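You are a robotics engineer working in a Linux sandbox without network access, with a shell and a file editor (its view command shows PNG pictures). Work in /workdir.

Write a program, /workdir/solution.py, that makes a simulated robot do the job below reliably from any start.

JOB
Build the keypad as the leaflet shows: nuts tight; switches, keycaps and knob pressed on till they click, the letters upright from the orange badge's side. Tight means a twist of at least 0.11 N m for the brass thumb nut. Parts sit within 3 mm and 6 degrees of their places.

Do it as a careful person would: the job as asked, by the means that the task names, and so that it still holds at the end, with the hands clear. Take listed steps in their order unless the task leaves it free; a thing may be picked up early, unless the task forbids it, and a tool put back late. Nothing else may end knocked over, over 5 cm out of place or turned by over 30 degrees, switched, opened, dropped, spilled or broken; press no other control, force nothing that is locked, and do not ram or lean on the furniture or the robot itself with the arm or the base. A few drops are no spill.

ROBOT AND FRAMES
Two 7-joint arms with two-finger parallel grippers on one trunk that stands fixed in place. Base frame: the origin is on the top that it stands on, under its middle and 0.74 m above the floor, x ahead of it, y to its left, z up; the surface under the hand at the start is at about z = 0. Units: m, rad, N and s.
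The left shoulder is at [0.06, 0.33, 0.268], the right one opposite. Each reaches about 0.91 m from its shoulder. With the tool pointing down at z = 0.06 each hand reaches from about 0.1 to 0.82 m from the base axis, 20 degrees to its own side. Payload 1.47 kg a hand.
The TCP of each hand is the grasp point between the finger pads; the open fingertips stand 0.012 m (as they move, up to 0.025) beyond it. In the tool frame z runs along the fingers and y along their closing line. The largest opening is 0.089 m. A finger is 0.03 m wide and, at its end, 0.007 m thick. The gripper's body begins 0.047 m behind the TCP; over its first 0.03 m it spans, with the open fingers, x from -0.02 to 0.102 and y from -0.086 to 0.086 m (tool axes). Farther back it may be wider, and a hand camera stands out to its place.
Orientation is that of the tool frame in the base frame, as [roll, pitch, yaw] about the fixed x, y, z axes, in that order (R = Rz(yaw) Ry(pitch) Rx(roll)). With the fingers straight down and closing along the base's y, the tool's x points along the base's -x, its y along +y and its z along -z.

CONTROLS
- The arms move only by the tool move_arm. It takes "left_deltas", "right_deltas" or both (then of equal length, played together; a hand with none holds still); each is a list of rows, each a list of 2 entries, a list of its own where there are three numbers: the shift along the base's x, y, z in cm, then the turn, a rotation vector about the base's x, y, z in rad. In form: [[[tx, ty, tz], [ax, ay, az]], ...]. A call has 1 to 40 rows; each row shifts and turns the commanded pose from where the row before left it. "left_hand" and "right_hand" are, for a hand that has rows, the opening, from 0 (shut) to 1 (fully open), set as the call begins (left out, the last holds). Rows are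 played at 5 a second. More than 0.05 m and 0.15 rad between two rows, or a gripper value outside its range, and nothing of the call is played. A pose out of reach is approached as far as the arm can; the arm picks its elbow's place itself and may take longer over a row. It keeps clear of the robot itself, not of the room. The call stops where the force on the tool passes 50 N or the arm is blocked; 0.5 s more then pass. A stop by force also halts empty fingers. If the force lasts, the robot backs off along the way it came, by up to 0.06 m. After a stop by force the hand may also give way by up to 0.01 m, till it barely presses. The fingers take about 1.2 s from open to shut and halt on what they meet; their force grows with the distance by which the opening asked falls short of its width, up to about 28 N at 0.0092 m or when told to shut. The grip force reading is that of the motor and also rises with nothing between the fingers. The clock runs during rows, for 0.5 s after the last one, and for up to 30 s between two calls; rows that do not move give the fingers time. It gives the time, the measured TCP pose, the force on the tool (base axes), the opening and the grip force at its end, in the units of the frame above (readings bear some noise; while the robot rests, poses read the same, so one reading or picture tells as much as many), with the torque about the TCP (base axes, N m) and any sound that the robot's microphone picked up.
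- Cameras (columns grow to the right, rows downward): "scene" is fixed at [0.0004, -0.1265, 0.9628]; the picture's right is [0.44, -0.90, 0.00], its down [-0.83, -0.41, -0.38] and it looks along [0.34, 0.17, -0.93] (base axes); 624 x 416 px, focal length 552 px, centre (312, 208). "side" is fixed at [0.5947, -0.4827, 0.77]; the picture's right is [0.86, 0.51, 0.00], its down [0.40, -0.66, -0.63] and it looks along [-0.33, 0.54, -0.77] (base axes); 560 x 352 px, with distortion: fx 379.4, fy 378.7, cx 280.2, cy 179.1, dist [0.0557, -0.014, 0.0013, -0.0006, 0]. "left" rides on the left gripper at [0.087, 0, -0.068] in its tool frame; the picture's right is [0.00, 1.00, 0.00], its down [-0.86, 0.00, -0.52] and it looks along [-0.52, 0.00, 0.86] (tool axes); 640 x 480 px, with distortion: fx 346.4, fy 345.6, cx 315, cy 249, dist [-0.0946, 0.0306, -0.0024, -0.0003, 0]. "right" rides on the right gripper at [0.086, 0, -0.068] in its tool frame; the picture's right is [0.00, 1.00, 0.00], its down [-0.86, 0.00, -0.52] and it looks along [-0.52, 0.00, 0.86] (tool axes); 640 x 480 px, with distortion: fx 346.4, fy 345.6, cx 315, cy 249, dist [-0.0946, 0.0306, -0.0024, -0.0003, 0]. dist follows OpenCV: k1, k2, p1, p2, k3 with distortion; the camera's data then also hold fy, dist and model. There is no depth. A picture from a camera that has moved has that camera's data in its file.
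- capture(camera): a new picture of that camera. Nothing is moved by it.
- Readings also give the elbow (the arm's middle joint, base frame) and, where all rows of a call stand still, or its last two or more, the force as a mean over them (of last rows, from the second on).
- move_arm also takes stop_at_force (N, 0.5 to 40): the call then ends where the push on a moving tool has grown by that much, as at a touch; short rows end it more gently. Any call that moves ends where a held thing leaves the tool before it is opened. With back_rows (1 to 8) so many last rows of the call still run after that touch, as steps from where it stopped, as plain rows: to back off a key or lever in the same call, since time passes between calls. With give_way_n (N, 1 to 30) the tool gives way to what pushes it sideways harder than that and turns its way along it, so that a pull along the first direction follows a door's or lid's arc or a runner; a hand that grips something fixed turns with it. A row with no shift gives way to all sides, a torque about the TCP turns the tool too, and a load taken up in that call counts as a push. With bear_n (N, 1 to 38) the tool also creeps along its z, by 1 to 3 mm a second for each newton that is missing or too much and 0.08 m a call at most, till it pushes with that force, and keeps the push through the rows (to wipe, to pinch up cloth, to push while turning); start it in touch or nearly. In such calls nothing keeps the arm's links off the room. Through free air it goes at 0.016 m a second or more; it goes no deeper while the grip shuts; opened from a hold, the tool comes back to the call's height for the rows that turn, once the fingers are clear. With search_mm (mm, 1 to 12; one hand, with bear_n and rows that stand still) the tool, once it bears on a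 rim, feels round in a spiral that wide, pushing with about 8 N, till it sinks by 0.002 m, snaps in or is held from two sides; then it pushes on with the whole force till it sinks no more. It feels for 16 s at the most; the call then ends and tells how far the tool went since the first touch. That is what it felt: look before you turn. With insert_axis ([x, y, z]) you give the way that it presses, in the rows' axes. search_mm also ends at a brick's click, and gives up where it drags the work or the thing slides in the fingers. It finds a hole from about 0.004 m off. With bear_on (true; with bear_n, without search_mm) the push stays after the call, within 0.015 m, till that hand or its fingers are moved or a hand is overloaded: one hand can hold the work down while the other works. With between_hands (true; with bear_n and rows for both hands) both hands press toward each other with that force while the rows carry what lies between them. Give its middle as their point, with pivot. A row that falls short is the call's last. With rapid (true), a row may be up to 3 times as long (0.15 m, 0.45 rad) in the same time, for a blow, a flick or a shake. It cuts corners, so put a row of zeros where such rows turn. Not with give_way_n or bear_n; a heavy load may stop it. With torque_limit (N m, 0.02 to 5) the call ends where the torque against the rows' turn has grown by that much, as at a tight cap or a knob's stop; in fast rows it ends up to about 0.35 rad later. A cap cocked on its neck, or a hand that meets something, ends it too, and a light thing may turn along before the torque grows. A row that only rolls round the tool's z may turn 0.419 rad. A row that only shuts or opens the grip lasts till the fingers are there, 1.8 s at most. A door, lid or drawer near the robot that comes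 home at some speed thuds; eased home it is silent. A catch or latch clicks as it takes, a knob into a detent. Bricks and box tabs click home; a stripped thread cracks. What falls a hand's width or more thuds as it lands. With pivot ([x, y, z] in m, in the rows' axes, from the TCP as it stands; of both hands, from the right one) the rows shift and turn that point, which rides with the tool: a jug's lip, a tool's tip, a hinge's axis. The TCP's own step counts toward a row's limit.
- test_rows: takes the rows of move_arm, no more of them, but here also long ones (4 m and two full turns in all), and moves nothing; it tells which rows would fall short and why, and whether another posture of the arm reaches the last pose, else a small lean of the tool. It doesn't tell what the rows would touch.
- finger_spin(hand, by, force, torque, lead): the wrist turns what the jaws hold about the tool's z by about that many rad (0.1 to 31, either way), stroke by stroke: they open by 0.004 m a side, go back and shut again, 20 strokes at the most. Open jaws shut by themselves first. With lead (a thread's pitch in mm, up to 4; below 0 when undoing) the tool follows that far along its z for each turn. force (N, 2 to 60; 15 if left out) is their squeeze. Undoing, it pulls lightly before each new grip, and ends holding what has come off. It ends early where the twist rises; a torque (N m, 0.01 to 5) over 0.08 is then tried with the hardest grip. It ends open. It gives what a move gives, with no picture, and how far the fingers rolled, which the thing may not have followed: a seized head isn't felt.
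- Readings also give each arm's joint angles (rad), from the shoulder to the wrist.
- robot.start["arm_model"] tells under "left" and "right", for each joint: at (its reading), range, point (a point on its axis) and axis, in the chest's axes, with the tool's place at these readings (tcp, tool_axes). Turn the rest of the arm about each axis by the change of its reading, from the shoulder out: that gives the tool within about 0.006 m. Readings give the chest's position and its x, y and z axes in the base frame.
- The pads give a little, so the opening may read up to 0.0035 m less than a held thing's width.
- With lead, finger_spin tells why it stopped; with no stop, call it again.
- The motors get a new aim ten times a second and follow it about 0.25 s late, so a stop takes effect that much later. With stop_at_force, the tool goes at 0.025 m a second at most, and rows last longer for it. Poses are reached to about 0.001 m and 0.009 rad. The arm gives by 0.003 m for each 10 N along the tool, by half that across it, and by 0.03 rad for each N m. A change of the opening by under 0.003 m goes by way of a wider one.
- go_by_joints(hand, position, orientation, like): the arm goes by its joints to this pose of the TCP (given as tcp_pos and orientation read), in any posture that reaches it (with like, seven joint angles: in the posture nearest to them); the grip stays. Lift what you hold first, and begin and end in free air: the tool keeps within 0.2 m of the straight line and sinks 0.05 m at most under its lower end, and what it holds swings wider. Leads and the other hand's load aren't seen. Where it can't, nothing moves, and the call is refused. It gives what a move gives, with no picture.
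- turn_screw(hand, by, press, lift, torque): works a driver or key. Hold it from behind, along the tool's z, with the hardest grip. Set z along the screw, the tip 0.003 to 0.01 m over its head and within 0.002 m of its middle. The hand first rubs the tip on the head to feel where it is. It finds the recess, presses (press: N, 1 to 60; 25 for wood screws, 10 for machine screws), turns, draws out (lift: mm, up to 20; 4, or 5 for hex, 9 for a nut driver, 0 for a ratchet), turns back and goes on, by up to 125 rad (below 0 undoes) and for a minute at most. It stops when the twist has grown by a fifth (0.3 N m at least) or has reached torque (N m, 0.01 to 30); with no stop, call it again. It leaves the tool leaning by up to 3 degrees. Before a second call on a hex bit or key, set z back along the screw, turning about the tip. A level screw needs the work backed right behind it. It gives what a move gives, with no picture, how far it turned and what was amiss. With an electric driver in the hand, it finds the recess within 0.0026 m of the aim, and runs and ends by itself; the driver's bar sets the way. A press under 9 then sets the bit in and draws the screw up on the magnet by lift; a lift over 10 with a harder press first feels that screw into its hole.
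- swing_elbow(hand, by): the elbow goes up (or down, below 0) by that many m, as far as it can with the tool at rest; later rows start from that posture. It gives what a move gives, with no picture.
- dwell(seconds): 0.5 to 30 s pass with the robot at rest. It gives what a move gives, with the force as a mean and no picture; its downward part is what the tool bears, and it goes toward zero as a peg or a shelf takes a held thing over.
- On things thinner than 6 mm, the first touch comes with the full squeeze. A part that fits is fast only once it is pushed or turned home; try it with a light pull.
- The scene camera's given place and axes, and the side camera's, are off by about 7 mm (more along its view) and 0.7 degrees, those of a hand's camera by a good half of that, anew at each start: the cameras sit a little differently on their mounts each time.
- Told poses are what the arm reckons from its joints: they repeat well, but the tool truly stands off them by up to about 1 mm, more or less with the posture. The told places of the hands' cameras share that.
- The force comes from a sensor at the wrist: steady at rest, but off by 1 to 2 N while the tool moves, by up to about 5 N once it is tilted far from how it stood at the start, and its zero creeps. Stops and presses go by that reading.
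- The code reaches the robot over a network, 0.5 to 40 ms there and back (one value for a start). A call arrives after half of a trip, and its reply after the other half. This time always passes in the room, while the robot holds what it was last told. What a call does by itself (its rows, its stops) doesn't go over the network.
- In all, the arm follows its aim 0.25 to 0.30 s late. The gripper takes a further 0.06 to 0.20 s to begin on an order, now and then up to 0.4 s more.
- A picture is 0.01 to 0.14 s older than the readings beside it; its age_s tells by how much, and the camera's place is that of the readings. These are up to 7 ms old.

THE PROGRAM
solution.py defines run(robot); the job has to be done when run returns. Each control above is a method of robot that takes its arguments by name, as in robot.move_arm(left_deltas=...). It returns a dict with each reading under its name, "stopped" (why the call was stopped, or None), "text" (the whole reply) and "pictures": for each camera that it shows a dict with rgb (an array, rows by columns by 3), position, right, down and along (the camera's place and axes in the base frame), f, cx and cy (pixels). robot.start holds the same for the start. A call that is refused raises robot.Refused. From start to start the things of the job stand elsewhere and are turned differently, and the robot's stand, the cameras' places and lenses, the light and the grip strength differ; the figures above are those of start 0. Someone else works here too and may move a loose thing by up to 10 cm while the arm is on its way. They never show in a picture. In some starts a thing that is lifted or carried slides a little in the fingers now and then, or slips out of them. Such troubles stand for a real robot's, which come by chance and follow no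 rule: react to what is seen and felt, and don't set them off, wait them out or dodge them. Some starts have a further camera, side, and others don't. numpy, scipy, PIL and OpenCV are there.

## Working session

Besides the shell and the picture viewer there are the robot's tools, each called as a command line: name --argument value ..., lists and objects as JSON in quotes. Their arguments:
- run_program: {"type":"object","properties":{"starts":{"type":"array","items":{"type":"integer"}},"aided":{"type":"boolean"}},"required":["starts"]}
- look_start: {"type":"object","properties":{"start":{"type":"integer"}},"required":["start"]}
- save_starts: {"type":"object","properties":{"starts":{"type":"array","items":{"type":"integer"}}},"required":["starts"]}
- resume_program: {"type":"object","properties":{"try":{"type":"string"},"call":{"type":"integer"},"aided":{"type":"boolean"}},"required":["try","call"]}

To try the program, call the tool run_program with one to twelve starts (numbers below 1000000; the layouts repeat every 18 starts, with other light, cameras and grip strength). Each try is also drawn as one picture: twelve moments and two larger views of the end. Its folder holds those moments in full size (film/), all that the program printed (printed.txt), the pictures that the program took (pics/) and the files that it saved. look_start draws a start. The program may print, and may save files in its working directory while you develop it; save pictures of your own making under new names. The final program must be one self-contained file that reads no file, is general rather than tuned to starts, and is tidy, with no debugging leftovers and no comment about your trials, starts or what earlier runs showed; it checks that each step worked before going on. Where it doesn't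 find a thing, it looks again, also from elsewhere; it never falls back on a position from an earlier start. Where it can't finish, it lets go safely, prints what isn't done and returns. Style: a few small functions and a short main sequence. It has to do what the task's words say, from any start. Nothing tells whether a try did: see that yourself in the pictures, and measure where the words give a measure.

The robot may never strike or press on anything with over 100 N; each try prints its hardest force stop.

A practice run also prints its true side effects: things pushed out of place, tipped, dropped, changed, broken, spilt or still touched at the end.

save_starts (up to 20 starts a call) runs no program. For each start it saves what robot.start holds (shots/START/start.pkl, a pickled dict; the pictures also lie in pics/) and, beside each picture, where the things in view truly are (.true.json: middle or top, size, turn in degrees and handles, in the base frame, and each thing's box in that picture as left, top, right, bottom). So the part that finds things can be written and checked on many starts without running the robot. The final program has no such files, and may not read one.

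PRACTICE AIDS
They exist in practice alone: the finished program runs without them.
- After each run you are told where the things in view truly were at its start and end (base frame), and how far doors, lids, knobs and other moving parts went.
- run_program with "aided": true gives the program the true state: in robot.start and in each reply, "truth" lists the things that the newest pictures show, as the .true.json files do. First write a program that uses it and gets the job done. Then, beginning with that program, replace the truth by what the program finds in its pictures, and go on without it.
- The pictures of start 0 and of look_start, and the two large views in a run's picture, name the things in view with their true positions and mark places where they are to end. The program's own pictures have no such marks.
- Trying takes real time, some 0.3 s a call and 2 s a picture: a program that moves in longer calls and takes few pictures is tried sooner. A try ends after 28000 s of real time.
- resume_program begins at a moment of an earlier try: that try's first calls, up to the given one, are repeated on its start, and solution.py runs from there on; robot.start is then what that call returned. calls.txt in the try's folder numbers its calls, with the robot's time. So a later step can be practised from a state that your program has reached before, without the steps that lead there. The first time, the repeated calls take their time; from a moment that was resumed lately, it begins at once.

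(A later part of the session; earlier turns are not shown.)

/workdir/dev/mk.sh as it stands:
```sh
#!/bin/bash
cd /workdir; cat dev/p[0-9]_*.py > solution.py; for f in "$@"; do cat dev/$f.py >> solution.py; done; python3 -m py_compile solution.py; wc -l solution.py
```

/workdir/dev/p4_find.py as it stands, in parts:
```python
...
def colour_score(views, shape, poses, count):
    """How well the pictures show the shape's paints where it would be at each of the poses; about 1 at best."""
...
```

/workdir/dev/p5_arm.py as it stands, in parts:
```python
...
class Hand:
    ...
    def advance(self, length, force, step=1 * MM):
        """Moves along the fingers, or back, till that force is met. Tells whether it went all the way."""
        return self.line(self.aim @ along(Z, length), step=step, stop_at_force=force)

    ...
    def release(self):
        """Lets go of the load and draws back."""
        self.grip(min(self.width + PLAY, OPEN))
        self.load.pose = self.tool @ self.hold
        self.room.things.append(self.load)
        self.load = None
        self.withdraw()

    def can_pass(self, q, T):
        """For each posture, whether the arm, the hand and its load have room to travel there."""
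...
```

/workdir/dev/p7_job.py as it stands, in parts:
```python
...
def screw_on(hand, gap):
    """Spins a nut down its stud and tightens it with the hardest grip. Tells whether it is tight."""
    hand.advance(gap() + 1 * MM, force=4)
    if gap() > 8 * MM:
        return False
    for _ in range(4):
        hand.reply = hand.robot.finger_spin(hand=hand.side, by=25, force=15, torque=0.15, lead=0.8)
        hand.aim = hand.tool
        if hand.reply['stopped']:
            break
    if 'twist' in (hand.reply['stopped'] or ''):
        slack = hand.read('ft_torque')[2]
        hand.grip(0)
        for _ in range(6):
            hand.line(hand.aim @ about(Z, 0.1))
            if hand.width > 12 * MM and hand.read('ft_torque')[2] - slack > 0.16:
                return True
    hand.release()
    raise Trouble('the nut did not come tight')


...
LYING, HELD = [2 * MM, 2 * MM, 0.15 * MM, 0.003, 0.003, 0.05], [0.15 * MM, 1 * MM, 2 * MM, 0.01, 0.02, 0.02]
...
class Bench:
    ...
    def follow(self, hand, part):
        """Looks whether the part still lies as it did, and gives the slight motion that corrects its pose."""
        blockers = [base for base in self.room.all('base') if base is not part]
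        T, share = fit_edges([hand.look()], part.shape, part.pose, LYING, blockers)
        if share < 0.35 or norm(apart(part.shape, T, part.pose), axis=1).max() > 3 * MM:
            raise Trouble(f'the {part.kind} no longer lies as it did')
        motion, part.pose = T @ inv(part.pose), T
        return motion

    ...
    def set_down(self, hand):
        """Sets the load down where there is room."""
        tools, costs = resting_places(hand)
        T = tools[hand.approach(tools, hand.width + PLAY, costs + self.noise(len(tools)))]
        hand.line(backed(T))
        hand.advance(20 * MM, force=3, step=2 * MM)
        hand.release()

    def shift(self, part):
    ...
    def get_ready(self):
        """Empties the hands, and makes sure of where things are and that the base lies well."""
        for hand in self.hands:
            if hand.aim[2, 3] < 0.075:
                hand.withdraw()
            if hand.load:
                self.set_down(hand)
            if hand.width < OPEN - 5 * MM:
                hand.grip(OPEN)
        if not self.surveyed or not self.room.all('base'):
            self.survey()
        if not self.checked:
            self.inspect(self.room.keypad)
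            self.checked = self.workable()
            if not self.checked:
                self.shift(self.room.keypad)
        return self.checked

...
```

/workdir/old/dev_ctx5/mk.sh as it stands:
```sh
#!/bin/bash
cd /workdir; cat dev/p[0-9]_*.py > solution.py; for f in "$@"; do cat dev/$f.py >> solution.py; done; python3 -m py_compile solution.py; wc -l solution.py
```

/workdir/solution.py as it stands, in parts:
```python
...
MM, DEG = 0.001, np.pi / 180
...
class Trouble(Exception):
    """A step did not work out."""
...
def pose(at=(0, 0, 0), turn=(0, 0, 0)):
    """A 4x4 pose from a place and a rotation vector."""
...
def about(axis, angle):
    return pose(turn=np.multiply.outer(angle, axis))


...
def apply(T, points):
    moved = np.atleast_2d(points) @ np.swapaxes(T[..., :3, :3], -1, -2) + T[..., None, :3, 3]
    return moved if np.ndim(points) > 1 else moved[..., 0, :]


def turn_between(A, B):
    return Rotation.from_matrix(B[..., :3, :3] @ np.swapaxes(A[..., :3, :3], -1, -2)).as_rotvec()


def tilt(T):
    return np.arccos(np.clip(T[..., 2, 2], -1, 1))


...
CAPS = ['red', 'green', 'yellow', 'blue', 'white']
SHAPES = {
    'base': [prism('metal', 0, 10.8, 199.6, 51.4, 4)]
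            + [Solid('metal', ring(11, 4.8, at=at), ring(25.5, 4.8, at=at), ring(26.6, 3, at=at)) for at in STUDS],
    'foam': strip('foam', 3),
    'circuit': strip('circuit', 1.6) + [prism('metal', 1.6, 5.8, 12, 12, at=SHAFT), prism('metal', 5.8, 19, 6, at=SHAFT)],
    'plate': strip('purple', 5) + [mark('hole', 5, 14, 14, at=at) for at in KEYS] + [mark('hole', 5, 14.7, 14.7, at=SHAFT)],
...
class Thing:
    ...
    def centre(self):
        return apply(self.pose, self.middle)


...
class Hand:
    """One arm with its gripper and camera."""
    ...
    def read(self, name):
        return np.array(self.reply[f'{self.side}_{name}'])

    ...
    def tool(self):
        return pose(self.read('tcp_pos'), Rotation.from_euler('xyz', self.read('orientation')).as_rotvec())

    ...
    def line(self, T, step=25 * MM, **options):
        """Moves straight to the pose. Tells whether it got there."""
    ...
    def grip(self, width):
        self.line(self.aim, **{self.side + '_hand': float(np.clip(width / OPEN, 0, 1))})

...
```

```bash
cd /workdir/dev; python3 - <<'E'
p=open('p7_job.py').read()
p=p.replace('''        slack = hand.read('ft_torque')[2]
        hand.grip(0)
        for _ in range(6):
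            hand.line(hand.aim @ about(Z, 0.1))
            if hand.width > 12 * MM and hand.read('ft_torque')[2] - slack > 0.16:
                return True
''','''        zero, twists = hand.read('ft_torque')[2], [0]
        hand.grip(0)
        while len(twists) < 8 and max(twists) < 0.16:
            hand.line(hand.aim @ about(Z, 0.1))
            twists.append(hand.read('ft_torque')[2] - zero)
        if max(twists) > 0.125:
            return True
''')
p=p.replace("            if hand.aim[2, 3] < 0.075:\n","            if not hand.can_pass(hand.read('joint angles')[None], hand.tool[None])[0]:\n")
p=p.replace("        T, share = fit_edges([hand.look()], part.shape, part.pose, LYING, blockers)","        slack = np.r_[np.abs(part.pose[:3, :3].T) @ LYING[:3], LYING[3:]]\n        T, share = fit_edges([hand.look()], part.shape, part.pose, slack, blockers)")
p=p.replace('''        hand.advance(20 * MM, force=3, step=2 * MM)
        hand.release()
''','''        hand.advance(22 * MM, force=3, step=2 * MM)
        if hand.tool[2, 3] > T[2, 3] + 7 * MM:
            raise Trouble(f'the {hand.load.kind} met something on its way down')
        hand.release()
''')
open('p7_job.py','w').write(p)
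E
cat > spy.py <<'E'


import pickle, sys, time, traceback
np.set_printoptions(precision=1, suppress=True, linewidth=200)
KIND={'keypad base':'base','foam strip':'foam','keypad circuit board':'circuit','switch plate':'plate','brass thumb nut':'nut','key switch':'switch','volume knob':'knob',**{c+' keycap':c for c in CAPS}}
def ps(T): return f'{T[:3,3]*1e3} yaw {np.degrees(np.arctan2(T[1,0],T[0,0])):.1f} tilt {tilt(T)/DEG:.1f}'
class Spy:
    def __init__(s, robot):
        s.r, s.start, s.Refused, s.n, s.truth, s.t0 = robot, robot.start, robot.Refused, 0, [], time.time()
        sys.stdout = open('out.txt', 'w', buffering=1); s.file = open('log.pkl', 'wb'); s.pics = 0
    def __getattr__(s, name):
        def call(**kw):
            s.n += 1
            h = kw.get('hand') or kw.get('camera') or ('left' if 'left_deltas' in kw else 'right')
            brief = ' '.join(f'{k[-5:]}={round(v, 3) if isinstance(v, float) else v}' for k, v in kw.items() if k not in ('hand', 'camera', 'position', 'orientation', 'like') and 'deltas' not in k)
            try: r = getattr(s.r, name)(**kw)
            except s.Refused as e:
                print(f'    #{s.n} {name} {h[0]} REFUSED', np.array(kw.get('position', [0]))*1e3, np.array(kw.get('like',[0])).round(2).tolist(), str(e)[:150]); raise
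            if r.get('truth'): s.truth = r['truth']
            if name == 'capture': s.last_pic = r['pictures'][h]; return r
            extra = [l[:110] for l in r['text'].split('\n') if not l.startswith(('left_', 'right_', 'chest', 'time', 'stopped', 'left joints', 'right joints'))]
            T = pose(r[h + '_tcp_pos'], Rotation.from_euler('xyz', r[h + '_orientation']).as_rotvec())
            print(f'    #{s.n} {name[:2]} {h[0]} {T[:3,3]*1e3} y{np.degrees(np.arctan2(T[1,1],T[0,1]))-90:.0f} l{np.degrees(np.arcsin(T[2,0])):.0f} {brief} F{np.array(r[h+"_force"])} Tz {r[h+"_ft_torque"][2]} w {r[h+"_width"]*1e3:.1f}',
                  f'q {np.array(r[h+"_joint angles"]).round(2).tolist()} t {r["time_s"]:.0f}/{time.time()-s.t0:.0f}/{time.process_time():.0f}', (r['stopped'] or '')[:75], extra or '')
            return r
        return call
SPY = {}
def versus(kind, shape, T):
    c = apply(T, SHAPES[kind].middle); C = [t for t in SPY['r'].truth if KIND.get(t['name']) == kind]
    if not C: return ''
    t = min(C, key=lambda t: norm(t['centre'] - c))
    dy = (np.degrees(np.arctan2(T[1, 0], T[0, 0])) - t['yaw'] + 180) % 360 - 180
    dy = 0 if kind in ('nut', 'knob') else (dy + 45) % 90 - 45 if kind == 'switch' else dy
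    return f'ERR {(c - t["centre"]) * 1e3} dy {dy:.1f} true tilt {t["tilt"]}'
def kind_of(shape): return next((k for k, v in SHAPES.items() if v is shape), 'base')
_look = Hand.look
def look(self):
    v = _look(self); s = self.robot; p = dict(s.last_pic); p['rgb'] = cv2.imencode('.png', p['rgb'])[1]; s.pics += 1; v.number = s.pics - 1
    pickle.dump(dict(pic=p, cam=self.side, tool=self.tool, mount=self.mount, width=self.width, truth=s.truth, call=s.n, tag=sys._getframe(1).f_code.co_name,
                     things=[(t.kind, t.pose) for t in self.room.things], fitted=list(self.room.fitted), load=self.load and (self.load.kind, self.hold)), s.file); s.file.flush()
    return v
Hand.look = look
_fit = fit_edges
def fit_edges(views, shape, T0, *a, **k):
    T, share = _fit(views, shape, T0, *a, **k); who = sys._getframe(1).f_code.co_name
    if who in ('follow', 'bring', 'confirm'):
        d = inv(T0) @ T
        print(f'  {who} {kind_of(shape)} pic {views[-1].number} share {share:.2f} moved {d[:3,3]*1e3} {np.degrees(turn_between(np.eye(4), d))}', versus(kind_of(shape), shape, T))
    return T, share
_locate = locate
def locate(views, part, *a):
    T, share = _locate(views, part, *a)
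    if sys._getframe(1).f_code.co_name == 'inspect':
        print(f'  inspect {part.kind} pic {views[-1].number} share {share:.2f} col {colour_score(views, part.shape, T[None], 250)[0]:.2f} {ps(T)}', versus(part.kind, part.shape, T))
    return T, share
def announce(cls, name, tell):
    f = getattr(cls, name)
    def g(self, *a, **k):
        print(tell(self, *a)); return f(self, *a, **k)
    setattr(cls, name, g)
announce(Bench, 'install', lambda b, kind, seat: f'== STEP {kind} call {SPY["r"].n} t {time.time()-SPY["r"].t0:.0f}')
announce(Bench, 'shift', lambda b, part: f' SHIFT {part.kind} {ps(part.pose)}')
announce(Bench, 'close_on', lambda b, hand, part, T, hold, w, o: f' GRASP {part.kind} {hand.side} hold {hold[:3,3]*1e3} w {w*1e3:.0f}')
_map = map_table
def map_table(views, room):
    _map(views, room); print(' SURVEY', ' '.join(f'{p.kind}({p.centre[0]*1e3:.0f},{p.centre[1]*1e3:.0f})' for p in room.all(*KIT)))
def watch(f):
    def g(hand, gap):
        g0 = gap(); ok = f(hand, gap); print(f' FASTEN {f.__name__} gap {g0*1e3:.1f} -> {gap()*1e3:.1f} {ok}'); return ok
    return g
lay_on, press_on, screw_on = watch(lay_on), watch(press_on), watch(screw_on)
_run = run
def run(robot):
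    SPY['r'] = Spy(robot)
    try: _run(SPY['r'])
    except Exception: traceback.print_exc(file=sys.stdout)
    import resource; print('END calls', SPY['r'].n, 't', round(time.time() - SPY['r'].t0), 'cpu', round(time.process_time()), 'MB', resource.getrusage(0).ru_maxrss // 1024)
E
cat > nonut.py <<'E'


STEPS = [s for s in STEPS if s[0] != 'nut']
E
cat > o.sh <<'E'
#!/bin/bash
cat $(ls -d /workdir/runs/$1 | head -1)/out.txt | sed 's/ q \[[^]]*\]//; s/; the commanded pose.*\(tool got\|measured one\)//; s/stopped in row [0-9]* ([a-z ]*): the force on the tool changed by[a-z ]*/TOUCH /' | cut -c1-${2:-400}
E
cd ..; dev/mk.sh spy nonut; python3 -m pyflakes solution.py 2>&1 | head
```

```text
1438 solution.py
python3.13: No module named pyflakes
```

run_program --starts '[4]' --aided true

```text
start 4: the program ran to its end; ended at 865 s after 514 calls; force stops 0; side effects: none; picture: runs/019_start4/film.png
truly, at the start (base frame, m): keypad base middle [0.315, 0.0, 0.022], turned -90.0 degrees; foam strip middle [0.413, 0.07, 0.019], turned -90.0 degrees; keypad circuit board middle [0.413, -0.15, 0.027], turned -90.0 degrees; switch plate middle [0.335, 0.238, 0.02], turned 0.0 degrees; brass thumb nut middle [0.22, 0.297, 0.006], turned -108.0 degrees; brass thumb nut middle [0.127, -0.11, 0.006], turned 77.0 degrees; key switch middle [0.319, 0.191, 0.016], turned -125.0 degrees; key switch middle [0.184, -0.157, 0.008], turned -104.0 degrees; key switch middle [0.176, 0.126, 0.008], turned 19.0 degrees; key switch middle [0.129, -0.192, 0.008], turned 20.0 degrees; key switch middle [0.148, -0.233, 0.008], turned -63.0 degrees; red keycap middle [0.26, -0.317, 0.006], turned 102.0 degrees; green keycap middle [0.13, -0.149, 0.006],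 turned -35.0 degrees; yellow keycap middle [0.278, -0.209, 0.014], turned 51.0 degrees; blue keycap middle [0.429, -0.334, 0.006], turned -99.0 degrees; white keycap middle [0.295, -0.254, 0.014], turned 165.0 degrees
truly, at the end (base frame, m): keypad base middle [0.311, 0.002, 0.022], turned -87.0 degrees; foam strip middle [0.311, 0.002, 0.022], turned -87.0 degrees; keypad circuit board middle [0.311, 0.002, 0.033], turned -87.0 degrees; switch plate middle [0.241, -0.027, 0.011], turned -89.0 degrees; brass thumb nut middle [0.22, 0.297, 0.006], turned -108.0 degrees; brass thumb nut middle [0.127, -0.11, 0.006], turned 77.0 degrees; key switch middle [0.24, 0.031, 0.016], turned -89.0 degrees; key switch middle [0.241, -0.012, 0.021], turned -16.0 degrees; key switch middle [0.24, 0.01, 0.016], turned 1.0 degrees; key switch middle [0.129, -0.192, 0.008], turned 20.0 degrees; key switch middle [0.148, -0.233, 0.008], turned -63.0 degrees; red keycap middle [0.26, -0.317, 0.006], turned 102.0 degrees; green keycap middle [0.13, -0.149, 0.006], turned -35.0 degrees; yellow keycap middle [0.278, -0.209, 0.014], turned 51.0 degrees; blue keycap middle [0.429, -0.334, 0.006], turned -99.0 degrees; white keycap middle [0.295, -0.254, 0.014], turned 165.0 degrees
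```

```bash
cd /workdir; dev/o.sh 019_start4 230 | head -150
```

```text
    #1 go l [269.6 440.  269.8] y45 l-0  F[0.  0.1 0.2] Tz 0.0 w 88.8 t 2/2/1  
    #2 go r [ 269.5 -439.8  270.2] y-90 l-0  F[0.3 0.1 0.1] Tz 0.0 w 88.8 t 5/4/1  
== STEP foam call 2 t 4
    #3 go l [299.4  89.4 269.9] y0 l0  F[ 0.  -0.1 -0.3] Tz 0.0 w 88.8 t 7/6/1  
    #4 mo l [299.7  90.  270. ] y0 l0 _hand=0.247 F[-0.1  0.3  0.3] Tz 0.0 w 22.1 t 9/8/1  
    #6 mo l [299.7  90.  269.9] y0 l0 _hand=0.562 F[0.  0.4 0. ] Tz -0.01 w 50.2 t 10/10/1  
    #8 mo l [299.7  90.  269.9] y0 l0 _hand=1.0 F[-0.2  0.1  0. ] Tz 0.0 w 88.8 t 12/12/1  
    #11 go l [299.5 300.3 269.9] y20 l0  F[-0.3 -0.3 -0.1] Tz 0.01 w 88.8 t 14/15/1  
    #13 go l [280.1 360.  269.7] y-180 l0  F[0.2 0.2 0. ] Tz 0.0 w 88.8 t 17/20/1  
    #15 go l [229.5  99.9 269.7] y-180 l0  F[-0.1  0.   0. ] Tz 0.0 w 88.8 t 19/24/1  
    #17 go l [269.8 440.4 269.8] y-90 l0  F[ 0.  -0.1  0.4] Tz 0.0 w 88.8 t 22/28/1  
    #18 go r [299.6 -89.8 270.4] y0 l0  F[ 0.4 -0.3  0.3] Tz -0.01 w 88.8 t 24/30/1  
    #19 mo r [299.7 -90.2 270.1] y0 l0 _hand=0.247 F[0.6 0.1 0.1] Tz -0.01 w 22.1 t 26/31/1  
    #21 mo r [299.7 -90.2 270.1] y0 l0 _hand=0.562 F[ 0.6 -0.3  0. ] Tz 0.0 w 50.2 t 27/33/1  
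    #23 mo r [299.7 -90.2 270.1] y0 l0 _hand=1.0 F[0.6 0.1 0.1] Tz -0.01 w 88.8 t 29/35/1  
    #26 go r [ 299.8 -300.   269.8] y-20 l0  F[0.3 0.2 0. ] Tz 0.0 w 88.8 t 30/39/2  
    #28 go r [ 280.  -360.   269.7] y-180 l-0  F[0.8 0.  0. ] Tz -0.01 w 88.8 t 34/43/2  
    #30 go r [229.9 -99.4 269.9] y-180 l0  F[ 0.4  0.  -0.2] Tz 0.0 w 88.8 t 36/46/2  
 SURVEY base(315,0) foam(414,70) circuit(413,-150) plate(334,239) white(295,-254) blue(426,-334) yellow(277,-209) red(260,-318) green(129,-149) nut(127,-111) switch(176,126) switch(185,-156) switch(148,-233) switch(317,192) switch
    #32 go r [318.1   4.4 122.4] y-180 l-0  F[ 0.3 -0.3 -0.4] Tz -0.01 w 88.8 t 46/63/10  
    #34 go r [316.6  -4.8 122. ] y60 l0  F[0.7 0.  0. ] Tz -0.01 w 88.8 t 50/67/11  
  inspect base pic 9 share 0.68 col 1.72 [314.9  -0.5   7.9] yaw -90.1 tilt 0.2 ERR [-0.  -0.5 -0.8] dy -0.1 true tilt 0
    #36 go r [415.8  65.1 117.9] y60 l0  F[ 0.7 -0.7  0. ] Tz 0.0 w 88.8 t 51/70/11  
    #38 go r [417.3  73.3 117.8] y-180 l-0  F[ 0.8 -0.2  0. ] Tz -0.01 w 88.8 t 54/74/11  
  inspect foam pic 11 share 0.82 col 1.45 [412.9  69.   15.7] yaw -90.0 tilt 0.1 ERR [-0.1 -1.  -1.7] dy -0.0 true tilt 0
    #40 go r [412.9  68.6  86.9] y-90 l-0  F[ 0.6 -0.1  0.2] Tz -0.01 w 88.8 t 58/79/12  
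 GRASP foam right hold [ 0.   0.  21.5] w 42
  follow foam pic 12 share 0.94 moved [-0.6 -0.3  0.2] [ 0.  -0.3  0. ] ERR [-0.4 -0.4 -1.5] dy -0.0 true tilt 0
    #42 mo r [412.7  70.3  57.4] y-90 l-0 _hand=0.551 F[ 0.6 -0.5 -0.2] Tz 0.0 w 48.8 t 59/81/12  
    #43 mo r [412.6  70.3  37. ] y-90 l-0 force=4 F[ 0.7 -0.4  0. ] Tz -0.01 w 48.8 t 61/82/12  
  follow foam pic 13 share 0.94 moved [-0.2  0.   0.2] [-0.  -0.1 -0.1] ERR [-0.4 -0.2 -1.3] dy -0.1 true tilt 0
    #45 mo r [412.7  70.4  37. ] y-90 l-0 _hand=0.439 F[ 0.4 -0.4 -0.1] Tz -0.02 w 41.9 t 62/85/12  
    #46 mo r [412.3  70.4  87.6] y-90 l-0 force=18 F[ 0.4 -0.1 -0.4] Tz -0.01 w 41.9 t 64/87/12  
    #47 go r [314.8  -0.7  92.7] y-90 l-0  F[ 0.4  0.3 -0.2] Tz -0.02 w 41.9 t 66/90/12  
    #48 mo r [265.1  -0.5  93.2] y-90 l-0  F[ 0.4 -0.3  0. ] Tz -0.01 w 41.9 t 67/91/12  
  bring foam pic 14 share 1.00 moved [ 0.1 -0.1  0.4] [-0.1 -0.  -0. ] ERR [ 0.   0.  -0.7] dy -0.1 true tilt 1
    #50 mo r [365.6   0.1  92.9] y-90 l-0  F[ 0.4 -0.4  0. ] Tz -0.01 w 41.9 t 68/94/12  
  bring foam pic 15 share 1.00 moved [ 0.1 -0.1  0.4] [-0.1 -0.  -0. ] ERR [-0.6 -0.4 -1. ] dy -0.0 true tilt 1
  bring base pic 15 share 0.84 moved [-0.2 -0.3  0.2] [-0.   0.   0.1] ERR [-0.4 -0.3 -0.6] dy -0.0 true tilt 0
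    #52 mo r [314.6   0.4  93.3] y-90 l-0  F[0.4 0.  0.3] Tz -0.02 w 41.9 t 69/97/12  
    #53 mo r [314.1  -0.   61. ] y-90 l0  F[ 0.4 -0.2  0.2] Tz 0.0 w 41.9 t 71/100/12  
    #54 mo r [315.   -0.2  60.8] y-90 l0  F[0.2 0.  0.6] Tz -0.01 w 41.9 t 73/102/12  
    #55 mo r [314.8  -0.3  61.2] y-90 l0  F[ 0.2 -0.1  0.3] Tz -0.01 w 41.9 t 74/104/12  
    #56 mo r [315.2   0.5  43.2] y-90 l0 force=4 F[ 0.5 -0.2  1.1] Tz -0.01 w 41.9 t 77/107/12 TOUCH 
 FASTEN lay_on gap 21.0 -> 3.0 True
    #57 mo r [315.2   0.5  43.1] y-90 l0 _hand=0.55 F[ 0.4 -0.2  0.5] Tz -0.02 w 49.2 t 78/109/12  
    #58 mo r [314.9   0.   94. ] y-90 l0 force=18 F[ 0.5 -0.2 -0.2] Tz -0.01 w 49.2 t 80/112/12  
    #59 mo r [314.8  -0.2  93. ] y-90 l0 _hand=1.0 F[ 0.3 -0.3  0.3] Tz -0.01 w 88.8 t 82/113/12  
  confirm foam pic 16 share 1.00 moved [-0.1  0.1 -0.5] [-0.  -0.2 -0.1] ERR [-0.3 -1.2 -1.2] dy -0.2 true tilt 0
== STEP circuit call 60 t 115
    #61 go r [ 411.4 -144.2  127.5] y-120 l-0  F[ 0.3 -0.4  0. ] Tz -0.02 w 88.8 t 84/116/12  
    #63 go r [ 418.2 -151.6  126.8] y-240 l0  F[ 0.3 -0.1  0.2] Tz -0.02 w 88.8 t 88/121/12  
  inspect circuit pic 18 share 0.87 col 0.75 [ 412.7 -150.6   16.3] yaw -90.1 tilt 0.0 ERR [-0.3 -0.6 -1.2] dy -0.1 true tilt 0
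    #65 go r [ 412.8 -151.1   87.1] y90 l-0  F[ 0.6 -0.2  0. ] Tz -0.01 w 88.8 t 90/125/13  
 GRASP circuit right hold [-0. -0. 21.] w 42
  follow circuit pic 19 share 0.95 moved [ 0.1  0.1 -0. ] [-0.   0.1  0. ] ERR [-0.2 -0.8 -1.2] dy -0.0 true tilt 0
    #67 mo r [ 412.7 -150.9   57.1] y90 l-0 _hand=0.551 F[ 0.2 -0.2 -0.3] Tz -0.01 w 48.8 t 92/129/13  
    #68 mo r [ 413.2 -150.8   37.3] y90 l-0 force=4 F[0.5 0.1 0.1] Tz -0.01 w 48.8 t 93/130/13  
  follow circuit pic 20 share 0.91 moved [-0.3 -0.1  0.1] [ 0. -0. -0.] ERR [-0.3 -0.5 -1.1] dy -0.1 true tilt 0
    #70 mo r [ 413.1 -150.8   37.3] y90 l-0 _hand=0.337 F[ 0.3 -0.1  0.3] Tz 0.0 w 41.9 t 95/133/13  
    #71 mo r [ 412.4 -151.1   87.3] y90 l-0 force=18 F[ 0.2 -0.1 -0.5] Tz -0.01 w 41.9 t 97/137/13  
    #72 go r [314.1  -0.5  96.3] y90 l-0  F[0.4 0.2 0.1] Tz -0.02 w 41.9 t 99/139/13  
    #73 mo r [264.5  -1.   97.1] y90 l-0  F[ 0.8 -0.2 -0.2] Tz -0.01 w 41.9 t 100/141/13  
  bring circuit pic 21 share 0.87 moved [0.1 0.1 0.2] [ 0.6 -0.3 -0.1] ERR [-0.6 -0.7 -0.1] dy -0.2 true tilt 0
    #75 mo r [365.1  -0.9  96.3] y90 l-0  F[ 0.1  0.1 -0.2] Tz -0.02 w 41.9 t 101/144/13  
  bring circuit pic 22 share 0.87 moved [0.1 0.  0.2] [ 0.4 -0.3 -0.1] ERR [ 0.  -0.6 -0.9] dy -0.3 true tilt 0
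  bring base pic 22 share 0.80 moved [ 0.3  0.4 -0.1] [-0.   0.  -0.1] ERR [-0.  -0.6 -0.7] dy -0.2 true tilt 0
    #77 mo r [314.9  -1.9  96.1] y90 l-1  F[ 0.2 -0.5  0. ] Tz -0.01 w 41.9 t 102/147/14  
    #78 mo r [315.3  -1.3  64.4] y90 l-0  F[ 0.1 -0.3  0. ] Tz 0.0 w 41.9 t 104/149/14  
    #79 mo r [315.4  -0.9  46.3] y90 l-1 force=4 F[ 0.2  0.3 -0.1] Tz -0.01 w 41.9 t 107/153/14  
 FASTEN lay_on gap 21.0 -> 2.9 True
    #80 mo r [315.3  -1.   46.2] y90 l-1 _hand=0.55 F[0.1 0.  0.4] Tz -0.01 w 48.8 t 108/154/14  
    #81 mo r [315.3  -1.2  95.9] y90 l-1 force=18 F[ 0.3 -0.4  0.1] Tz -0.02 w 48.8 t 111/156/14  
    #82 mo r [315.3  -1.2  95.9] y90 l-1 _hand=1.0 F[ 0.3 -0.3  0.3] Tz -0.01 w 88.8 t 112/158/14  
  confirm circuit pic 23 share 0.92 moved [-0.1  0.1 -0.4] [ 0.1  0.1 -0. ] ERR [ 0.1 -0.6 -1.2] dy -0.2 true tilt 0
== STEP plate call 83 t 159
    #84 go r [ 270.  -440.3  269.8] y-0 l-0  F[ 0.  -0.7 -0.2] Tz -0.02 w 88.8 t 114/161/14  
    #85 go l [338.9 245.3 131.1] y-120 l0  F[-0.2  0.2  0.1] Tz 0.0 w 88.8 t 116/162/14  
    #87 go l [338.1 231.1 131.5] y-240 l0  F[0.2 0.4 0.2] Tz 0.0 w 88.8 t 119/167/14  
  inspect plate pic 25 share 0.98 col 1.33 [334.5 238.2  16.6] yaw 0.0 tilt 0.2 ERR [-0.4  0.2 -0.8] dy 0.0 true tilt 0
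  inspect switch pic 25 share 0.88 col 0.48 [318.5 191.1   8.6] yaw 55.0 tilt 0.1 ERR [-0.5  0.1  0.5] dy -0.0 true tilt 0
    #89 go l [334.6 238.2  90.2] y-180 l-0  F[0.2 0.1 0. ] Tz 0.0 w 88.8 t 123/173/15  
 GRASP plate left hold [-0.  -0.  23.5] w 42
  follow plate pic 26 share 0.98 moved [0.3 0.2 0.2] [-0. -0. -0.] ERR [-0.1  0.4 -0.7] dy 0.0 true tilt 0
    #91 mo l [335.3 237.7  59.9] y-180 l-0 _hand=0.551 F[-0.2  0.6  0.3] Tz 0.01 w 48.8 t 124/176/16  
    #92 mo l [335.4 238.1  40.6] y-180 l-0 force=4 F[-0.1  0.1  0.4] Tz 0.02 w 48.8 t 126/178/16  
  follow plate pic 27 share 0.87 moved [-0.1  0.1  0.2] [-0.  -0.1  0.1] ERR [-0.2  0.5 -0.5] dy 0.1 true tilt 0
    #94 mo l [335.  238.2  40.4] y-180 l-0 _hand=0.337 F[-0.5  0.3  0.4] Tz 0.02 w 41.9 t 127/182/16  
    #95 mo l [334.9 237.8  90. ] y-180 l-0 force=18 F[ 0.   0.2 -1. ] Tz 0.01 w 41.9 t 130/187/16  
    #96 go l [314.9  -1.4  98.1] y90 l0  F[ 0.   0.3 -1. ] Tz 0.01 w 41.9 t 132/192/16  
    #97 mo l [265.4  -1.   98.2] y90 l0  F[-0.5  0.2 -1. ] Tz 0.0 w 41.9 t 133/194/16  
  bring plate pic 28 share 0.90 moved [0.3 0.  0.2] [-0.2 -0.3  0.2] ERR [0.3 0.2 0.3] dy -0.0 true tilt 1
    #99 mo l [365.7  -0.9  98. ] y90 l0  F[-0.5  0.4 -0.3] Tz 0.01 w 41.9 t 134/199/16  
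  bring plate pic 29 share 0.92 moved [0.3 0.  0.2] [-0.2 -0.3  0.2] ERR [-0.4  0.4  0.1] dy -0.0 true tilt 1
  bring base pic 29 share 0.83 moved [-1.  -0.2  0.4] [-0.1 -0.1  0.1] ERR [-0.2  0.4 -0.3] dy -0.0 true tilt 0
    #101 mo l [314.6  -0.3  97.9] y90 l-0  F[ 0.1  0.5 -1.2] Tz 0.01 w 41.9 t 136/203/16  
    #102 mo l [314.5  -0.4  65.8] y90 l-0  F[-0.1  0.2 -1. ] Tz 0.01 w 41.9 t 138/207/16  
    #103 mo l [315.1   0.1  66.4] y90 l-0  F[-0.2  0.5 -1. ] Tz 0.01 w 41.9 t 139/210/16  
    #104 mo l [315.3  -0.   66.6] y89 l-0  F[-0.3  0.5 -0.8] Tz 0.01 w 41.9 t 140/213/16  
    #105 mo l [314.7   0.1  47.9] y89 l-0 force=4 F[ 0.   0.2 -0.7] Tz 0.03 w 41.9 t 143/219/16  
 FASTEN lay_on gap 18.4 -> -0.3 True
    #106 mo l [314.8  -0.3  48.2] y89 l-0 _hand=0.55 F[-0.2  0.4  0.2] Tz 0.01 w 48.8 t 144/222/16  
    #107 mo l [315.    0.1  97.8] y89 l-0 force=18 F[-0.3  0.1 -0.1] Tz 0.01 w 48.8 t 146/224/16  
    #108 mo l [314.9   0.1  97.7] y89 l-0 _hand=1.0 F[-0.2  0.  -0.3] Tz 0.01 w 88.8 t 148/225/16  
  confirm plate pic 30 share 0.94 moved [ 0.3 -0.2 -0.2] [ 0.4  0.1 -0.3] ERR [-0.4  0.1  0. ] dy -0.3 true tilt 0
== STEP switch call 109 t 227
    #110 go l [305.3 211.6  66.8] y-240 l-0  F[-0.1  0.4  0.1] Tz 0.01 w 88.8 t 150/229/16  
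    #112 go l [343.3 191.8  66.7] y0 l-0  F[-0.4  0.3 -0.2] Tz 0.01 w 88.8 t 154/234/16  
  inspect switch pic 32 share 0.90 col 0.69 [318.5 191.4   8.2] yaw 54.7 tilt 0.0 ERR [-0.5  0.4  0.1] dy -0.3 true tilt 0
    #114 go l [319.2 191.5  88.2] y-35 l0  F[-0.1  0.3  0.1] Tz 0.0 w 88.8 t 162/245/17  
 GRASP switch left hold [-0.  -0.  29.8] w 14
  follow switch pic 33 share 0.82 moved [-0.  -0.1 -0. ] [-0.   0.   0.2] ERR [-0.4  0.3  0.1] dy -0.1 true tilt 0
    #116 mo l [318.8 191.8  58.3] y-35 l0 _hand=0.242 F[-0.1  0.1  0.2] Tz 0.01 w 20.8 t 164/248/17  
    #117 mo l [318.1 191.5  38.4] y-35 l0 force=4 F[-0.4 -0.1  0. ] Tz 0.01 w 20.8 t 166/250/17  
  follow switch pic 34 share 0.85 moved [ 0.1 -0.   0. ] [ 0.   0.  -0.9] ERR [-0.3  0.4  0.1] dy -1.0 true tilt 0
    #119 mo l [318.1 191.5  38.4] y-35 l0 _hand=0.028 F[-0.4  0.2 -0.1] Tz 0.01 w 14.5 t 167/254/17  
    #120 mo l [318.4 191.2  88.8] y-35 l0 force=18 F[-0.7  0.4  0.1] Tz 0.01 w 14.5 t 170/258/17  
    #121 go l [314.6  58.6 105. ] y0 l1  F[-0.4  0.6  0.2] Tz 0.01 w 14.5 t 177/269/17  
  bring switch pic 35 share 0.86 moved [-0.   0.   0.2] [ 0.1 -0.3  0.1] ERR [ 0.   0.6 -0.1] dy 0.3 true tilt 1
  bring base pic 35 share 0.85 moved [-0.5 -0.5 -0.4] [ 0.1  0.2 -0.1] ERR [-0.7  0.8 -0.6] dy -0.1 true tilt 0
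    #123 mo l [314.4  58.5 105. ] y-0 l0  F[-0.7  0.5  0. ] Tz 0.0 w 14.5 t 178/272/18  
    #124 mo l [313.7  58.8  65.1] y-0 l-0  F[-0.1  0.3  0.2] Tz 0.02 w 14.5 t 180/276/18  
    #125 mo l [313.7  58.8  55.3] y-0 l-0 force=3 F[-0.4  0.2 -0.5] Tz 0.02 w 14.5 t 183/284/18 TOUCH ['heard: snap']
 FASTEN press_on gap 10.0 -> 0.2 True
    #126 mo l [313.7  58.7  55.4] y-0 l-0 _hand=0.242 F[-0.4  0.2 -0.1] Tz 0.02 w 21.1 t 184/286/18  
    #127 mo l [313.6  59.  105.9] y-0 l-0 force=18 F[-0.5  0.  -0.4] Tz 0.01 w 21.5 t 187/289/18  
    #128 mo l [313.5  58.9 105.7] y-0 l-0 _hand=1.0 F[-0.2  0.3 -0.3] Tz 0.01 w 88.8 t 188/291/18  
  confirm switch pic 36 share 0.80 moved [-0.1 -0.2 -0.1] [ 0.6 -0.1  0.1] ERR [ 0.2 -0.1 -0. ] dy -0.0 true tilt 0
== STEP switch call 129 t 292
    #130 go l [200.5 126.5  59.9] y0 l-0  F[-0.1  0.4 -0.4] Tz 0.01 w 88.8 t 190/294/18  
    #132 go l [154.6 138.   60.2] y-210 l-0  F[ 0.1  0.3 -0.4] Tz 0.01 w 88.8 t 194/299/18  
  inspect switch pic 38 share 0.90 col 0.76 [175.8 126.3   0.1] yaw 18.8 tilt 0.1 ERR [-0.2  0.3 -0. ] dy -0.2 true tilt 0
    #134 go l [175.9 125.9  79.7] y-251 l0  F[-0.5 -0.1 -0.4] Tz 0.01 w 88.8 t 196/304/19  
 GRASP switch left hold [-0.  -0.  29.8] w 14
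  follow switch pic 39 share 0.92 moved [ 0.   0.1 -0. ] [-0.   0.   0.1] ERR [-0.2  0.4 -0. ] dy -0.1 true tilt 0
    #136 mo l [175.5 126.5  50.1] y-251 l-0 _hand=0.242 F[-0.1  0.4 -0.2] Tz 0.01 w 22.1 t 198/307/19  
    #137 mo l [175.9 126.2  30.2] y-251 l-0 force=4 F[-0.4  0.  -0.2] Tz 0.01 w 22.1 t 200/310/19  
  follow switch pic 40 share 0.76 moved [0.1 0.3 0. ] [-0.   0.   0.6] ERR [-0.2  0.7 -0. ] dy 0.5 true tilt 0
    #139 mo l [175.9 126.2  30.2] y-251 l-0 _hand=0.028 F[-0.4 -0.2  0.1] Tz 0.01 w 14.5 t 201/313/19  
    #140 mo l [175.7 126.8  79.9] y-251 l-0 force=18 F[-0.3  0.1  0. ] Tz 0.01 w 14.5 t 204/317/19  
    #141 go l [315.8  37.1 105.2] y90 l-0  F[-0.5  0.1 -0.2] Tz 0.0 w 14.5 t 205/320/19  
  bring switch pic 41 share 0.77 moved [-0.  0.  0.] [-0.  -0.4 -0.2] ERR [-0.2  0.8  0. ] dy -0.4 true tilt 0
  bring base pic 41 share 0.82 moved [ 0.2  0.1 -0.1] [ 0.1 -0.2  0.2] ERR [-0.7  0.6 -0.7] dy 0.1 true tilt 0
    #143 mo l [314.3  36.8 104.5] y-270 l-1  F[-0.1  0.6 -0.3] Tz 0.01 w 14.5 t 206/323/19  
    #144 mo l [313.7  36.7  64.6] y-270 l-1  F[0.1 0.2 0.2] Tz 0.01 w 14.5 t 208/326/19  
    #145 mo l [314.7  36.8  64.7] y-269 l-0  F[-0.1  0.4 -0.4] Tz 0.01 w 14.5 t 210/328/19  
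    #146 mo l [314.4  36.6  65.3] y90 l-1  F[-0.2  0.  -0.2] Tz 0.01 w 14.5 t 211/331/19  
    #147 mo l [314.6  36.6  58.2] y90 l-1 force=3 F[ 0.1  0.6 -0.2] Tz 0.02 w 14.5 t 214/338/19 TOUCH 
    #148 mo l [314.8  36.1  55.3] y90 l-1 ear_n=12 ch_mm=4 F[-0.2  0.6  0.2] Tz 0.04 w 14.5 t 216/349/19 stopped in row 3 (left hand): it sank and bears again, or is held from two  ['the left tool went since the first touch: [-0.0
 FASTEN press_on gap 10.4 -> 0.4 True
```

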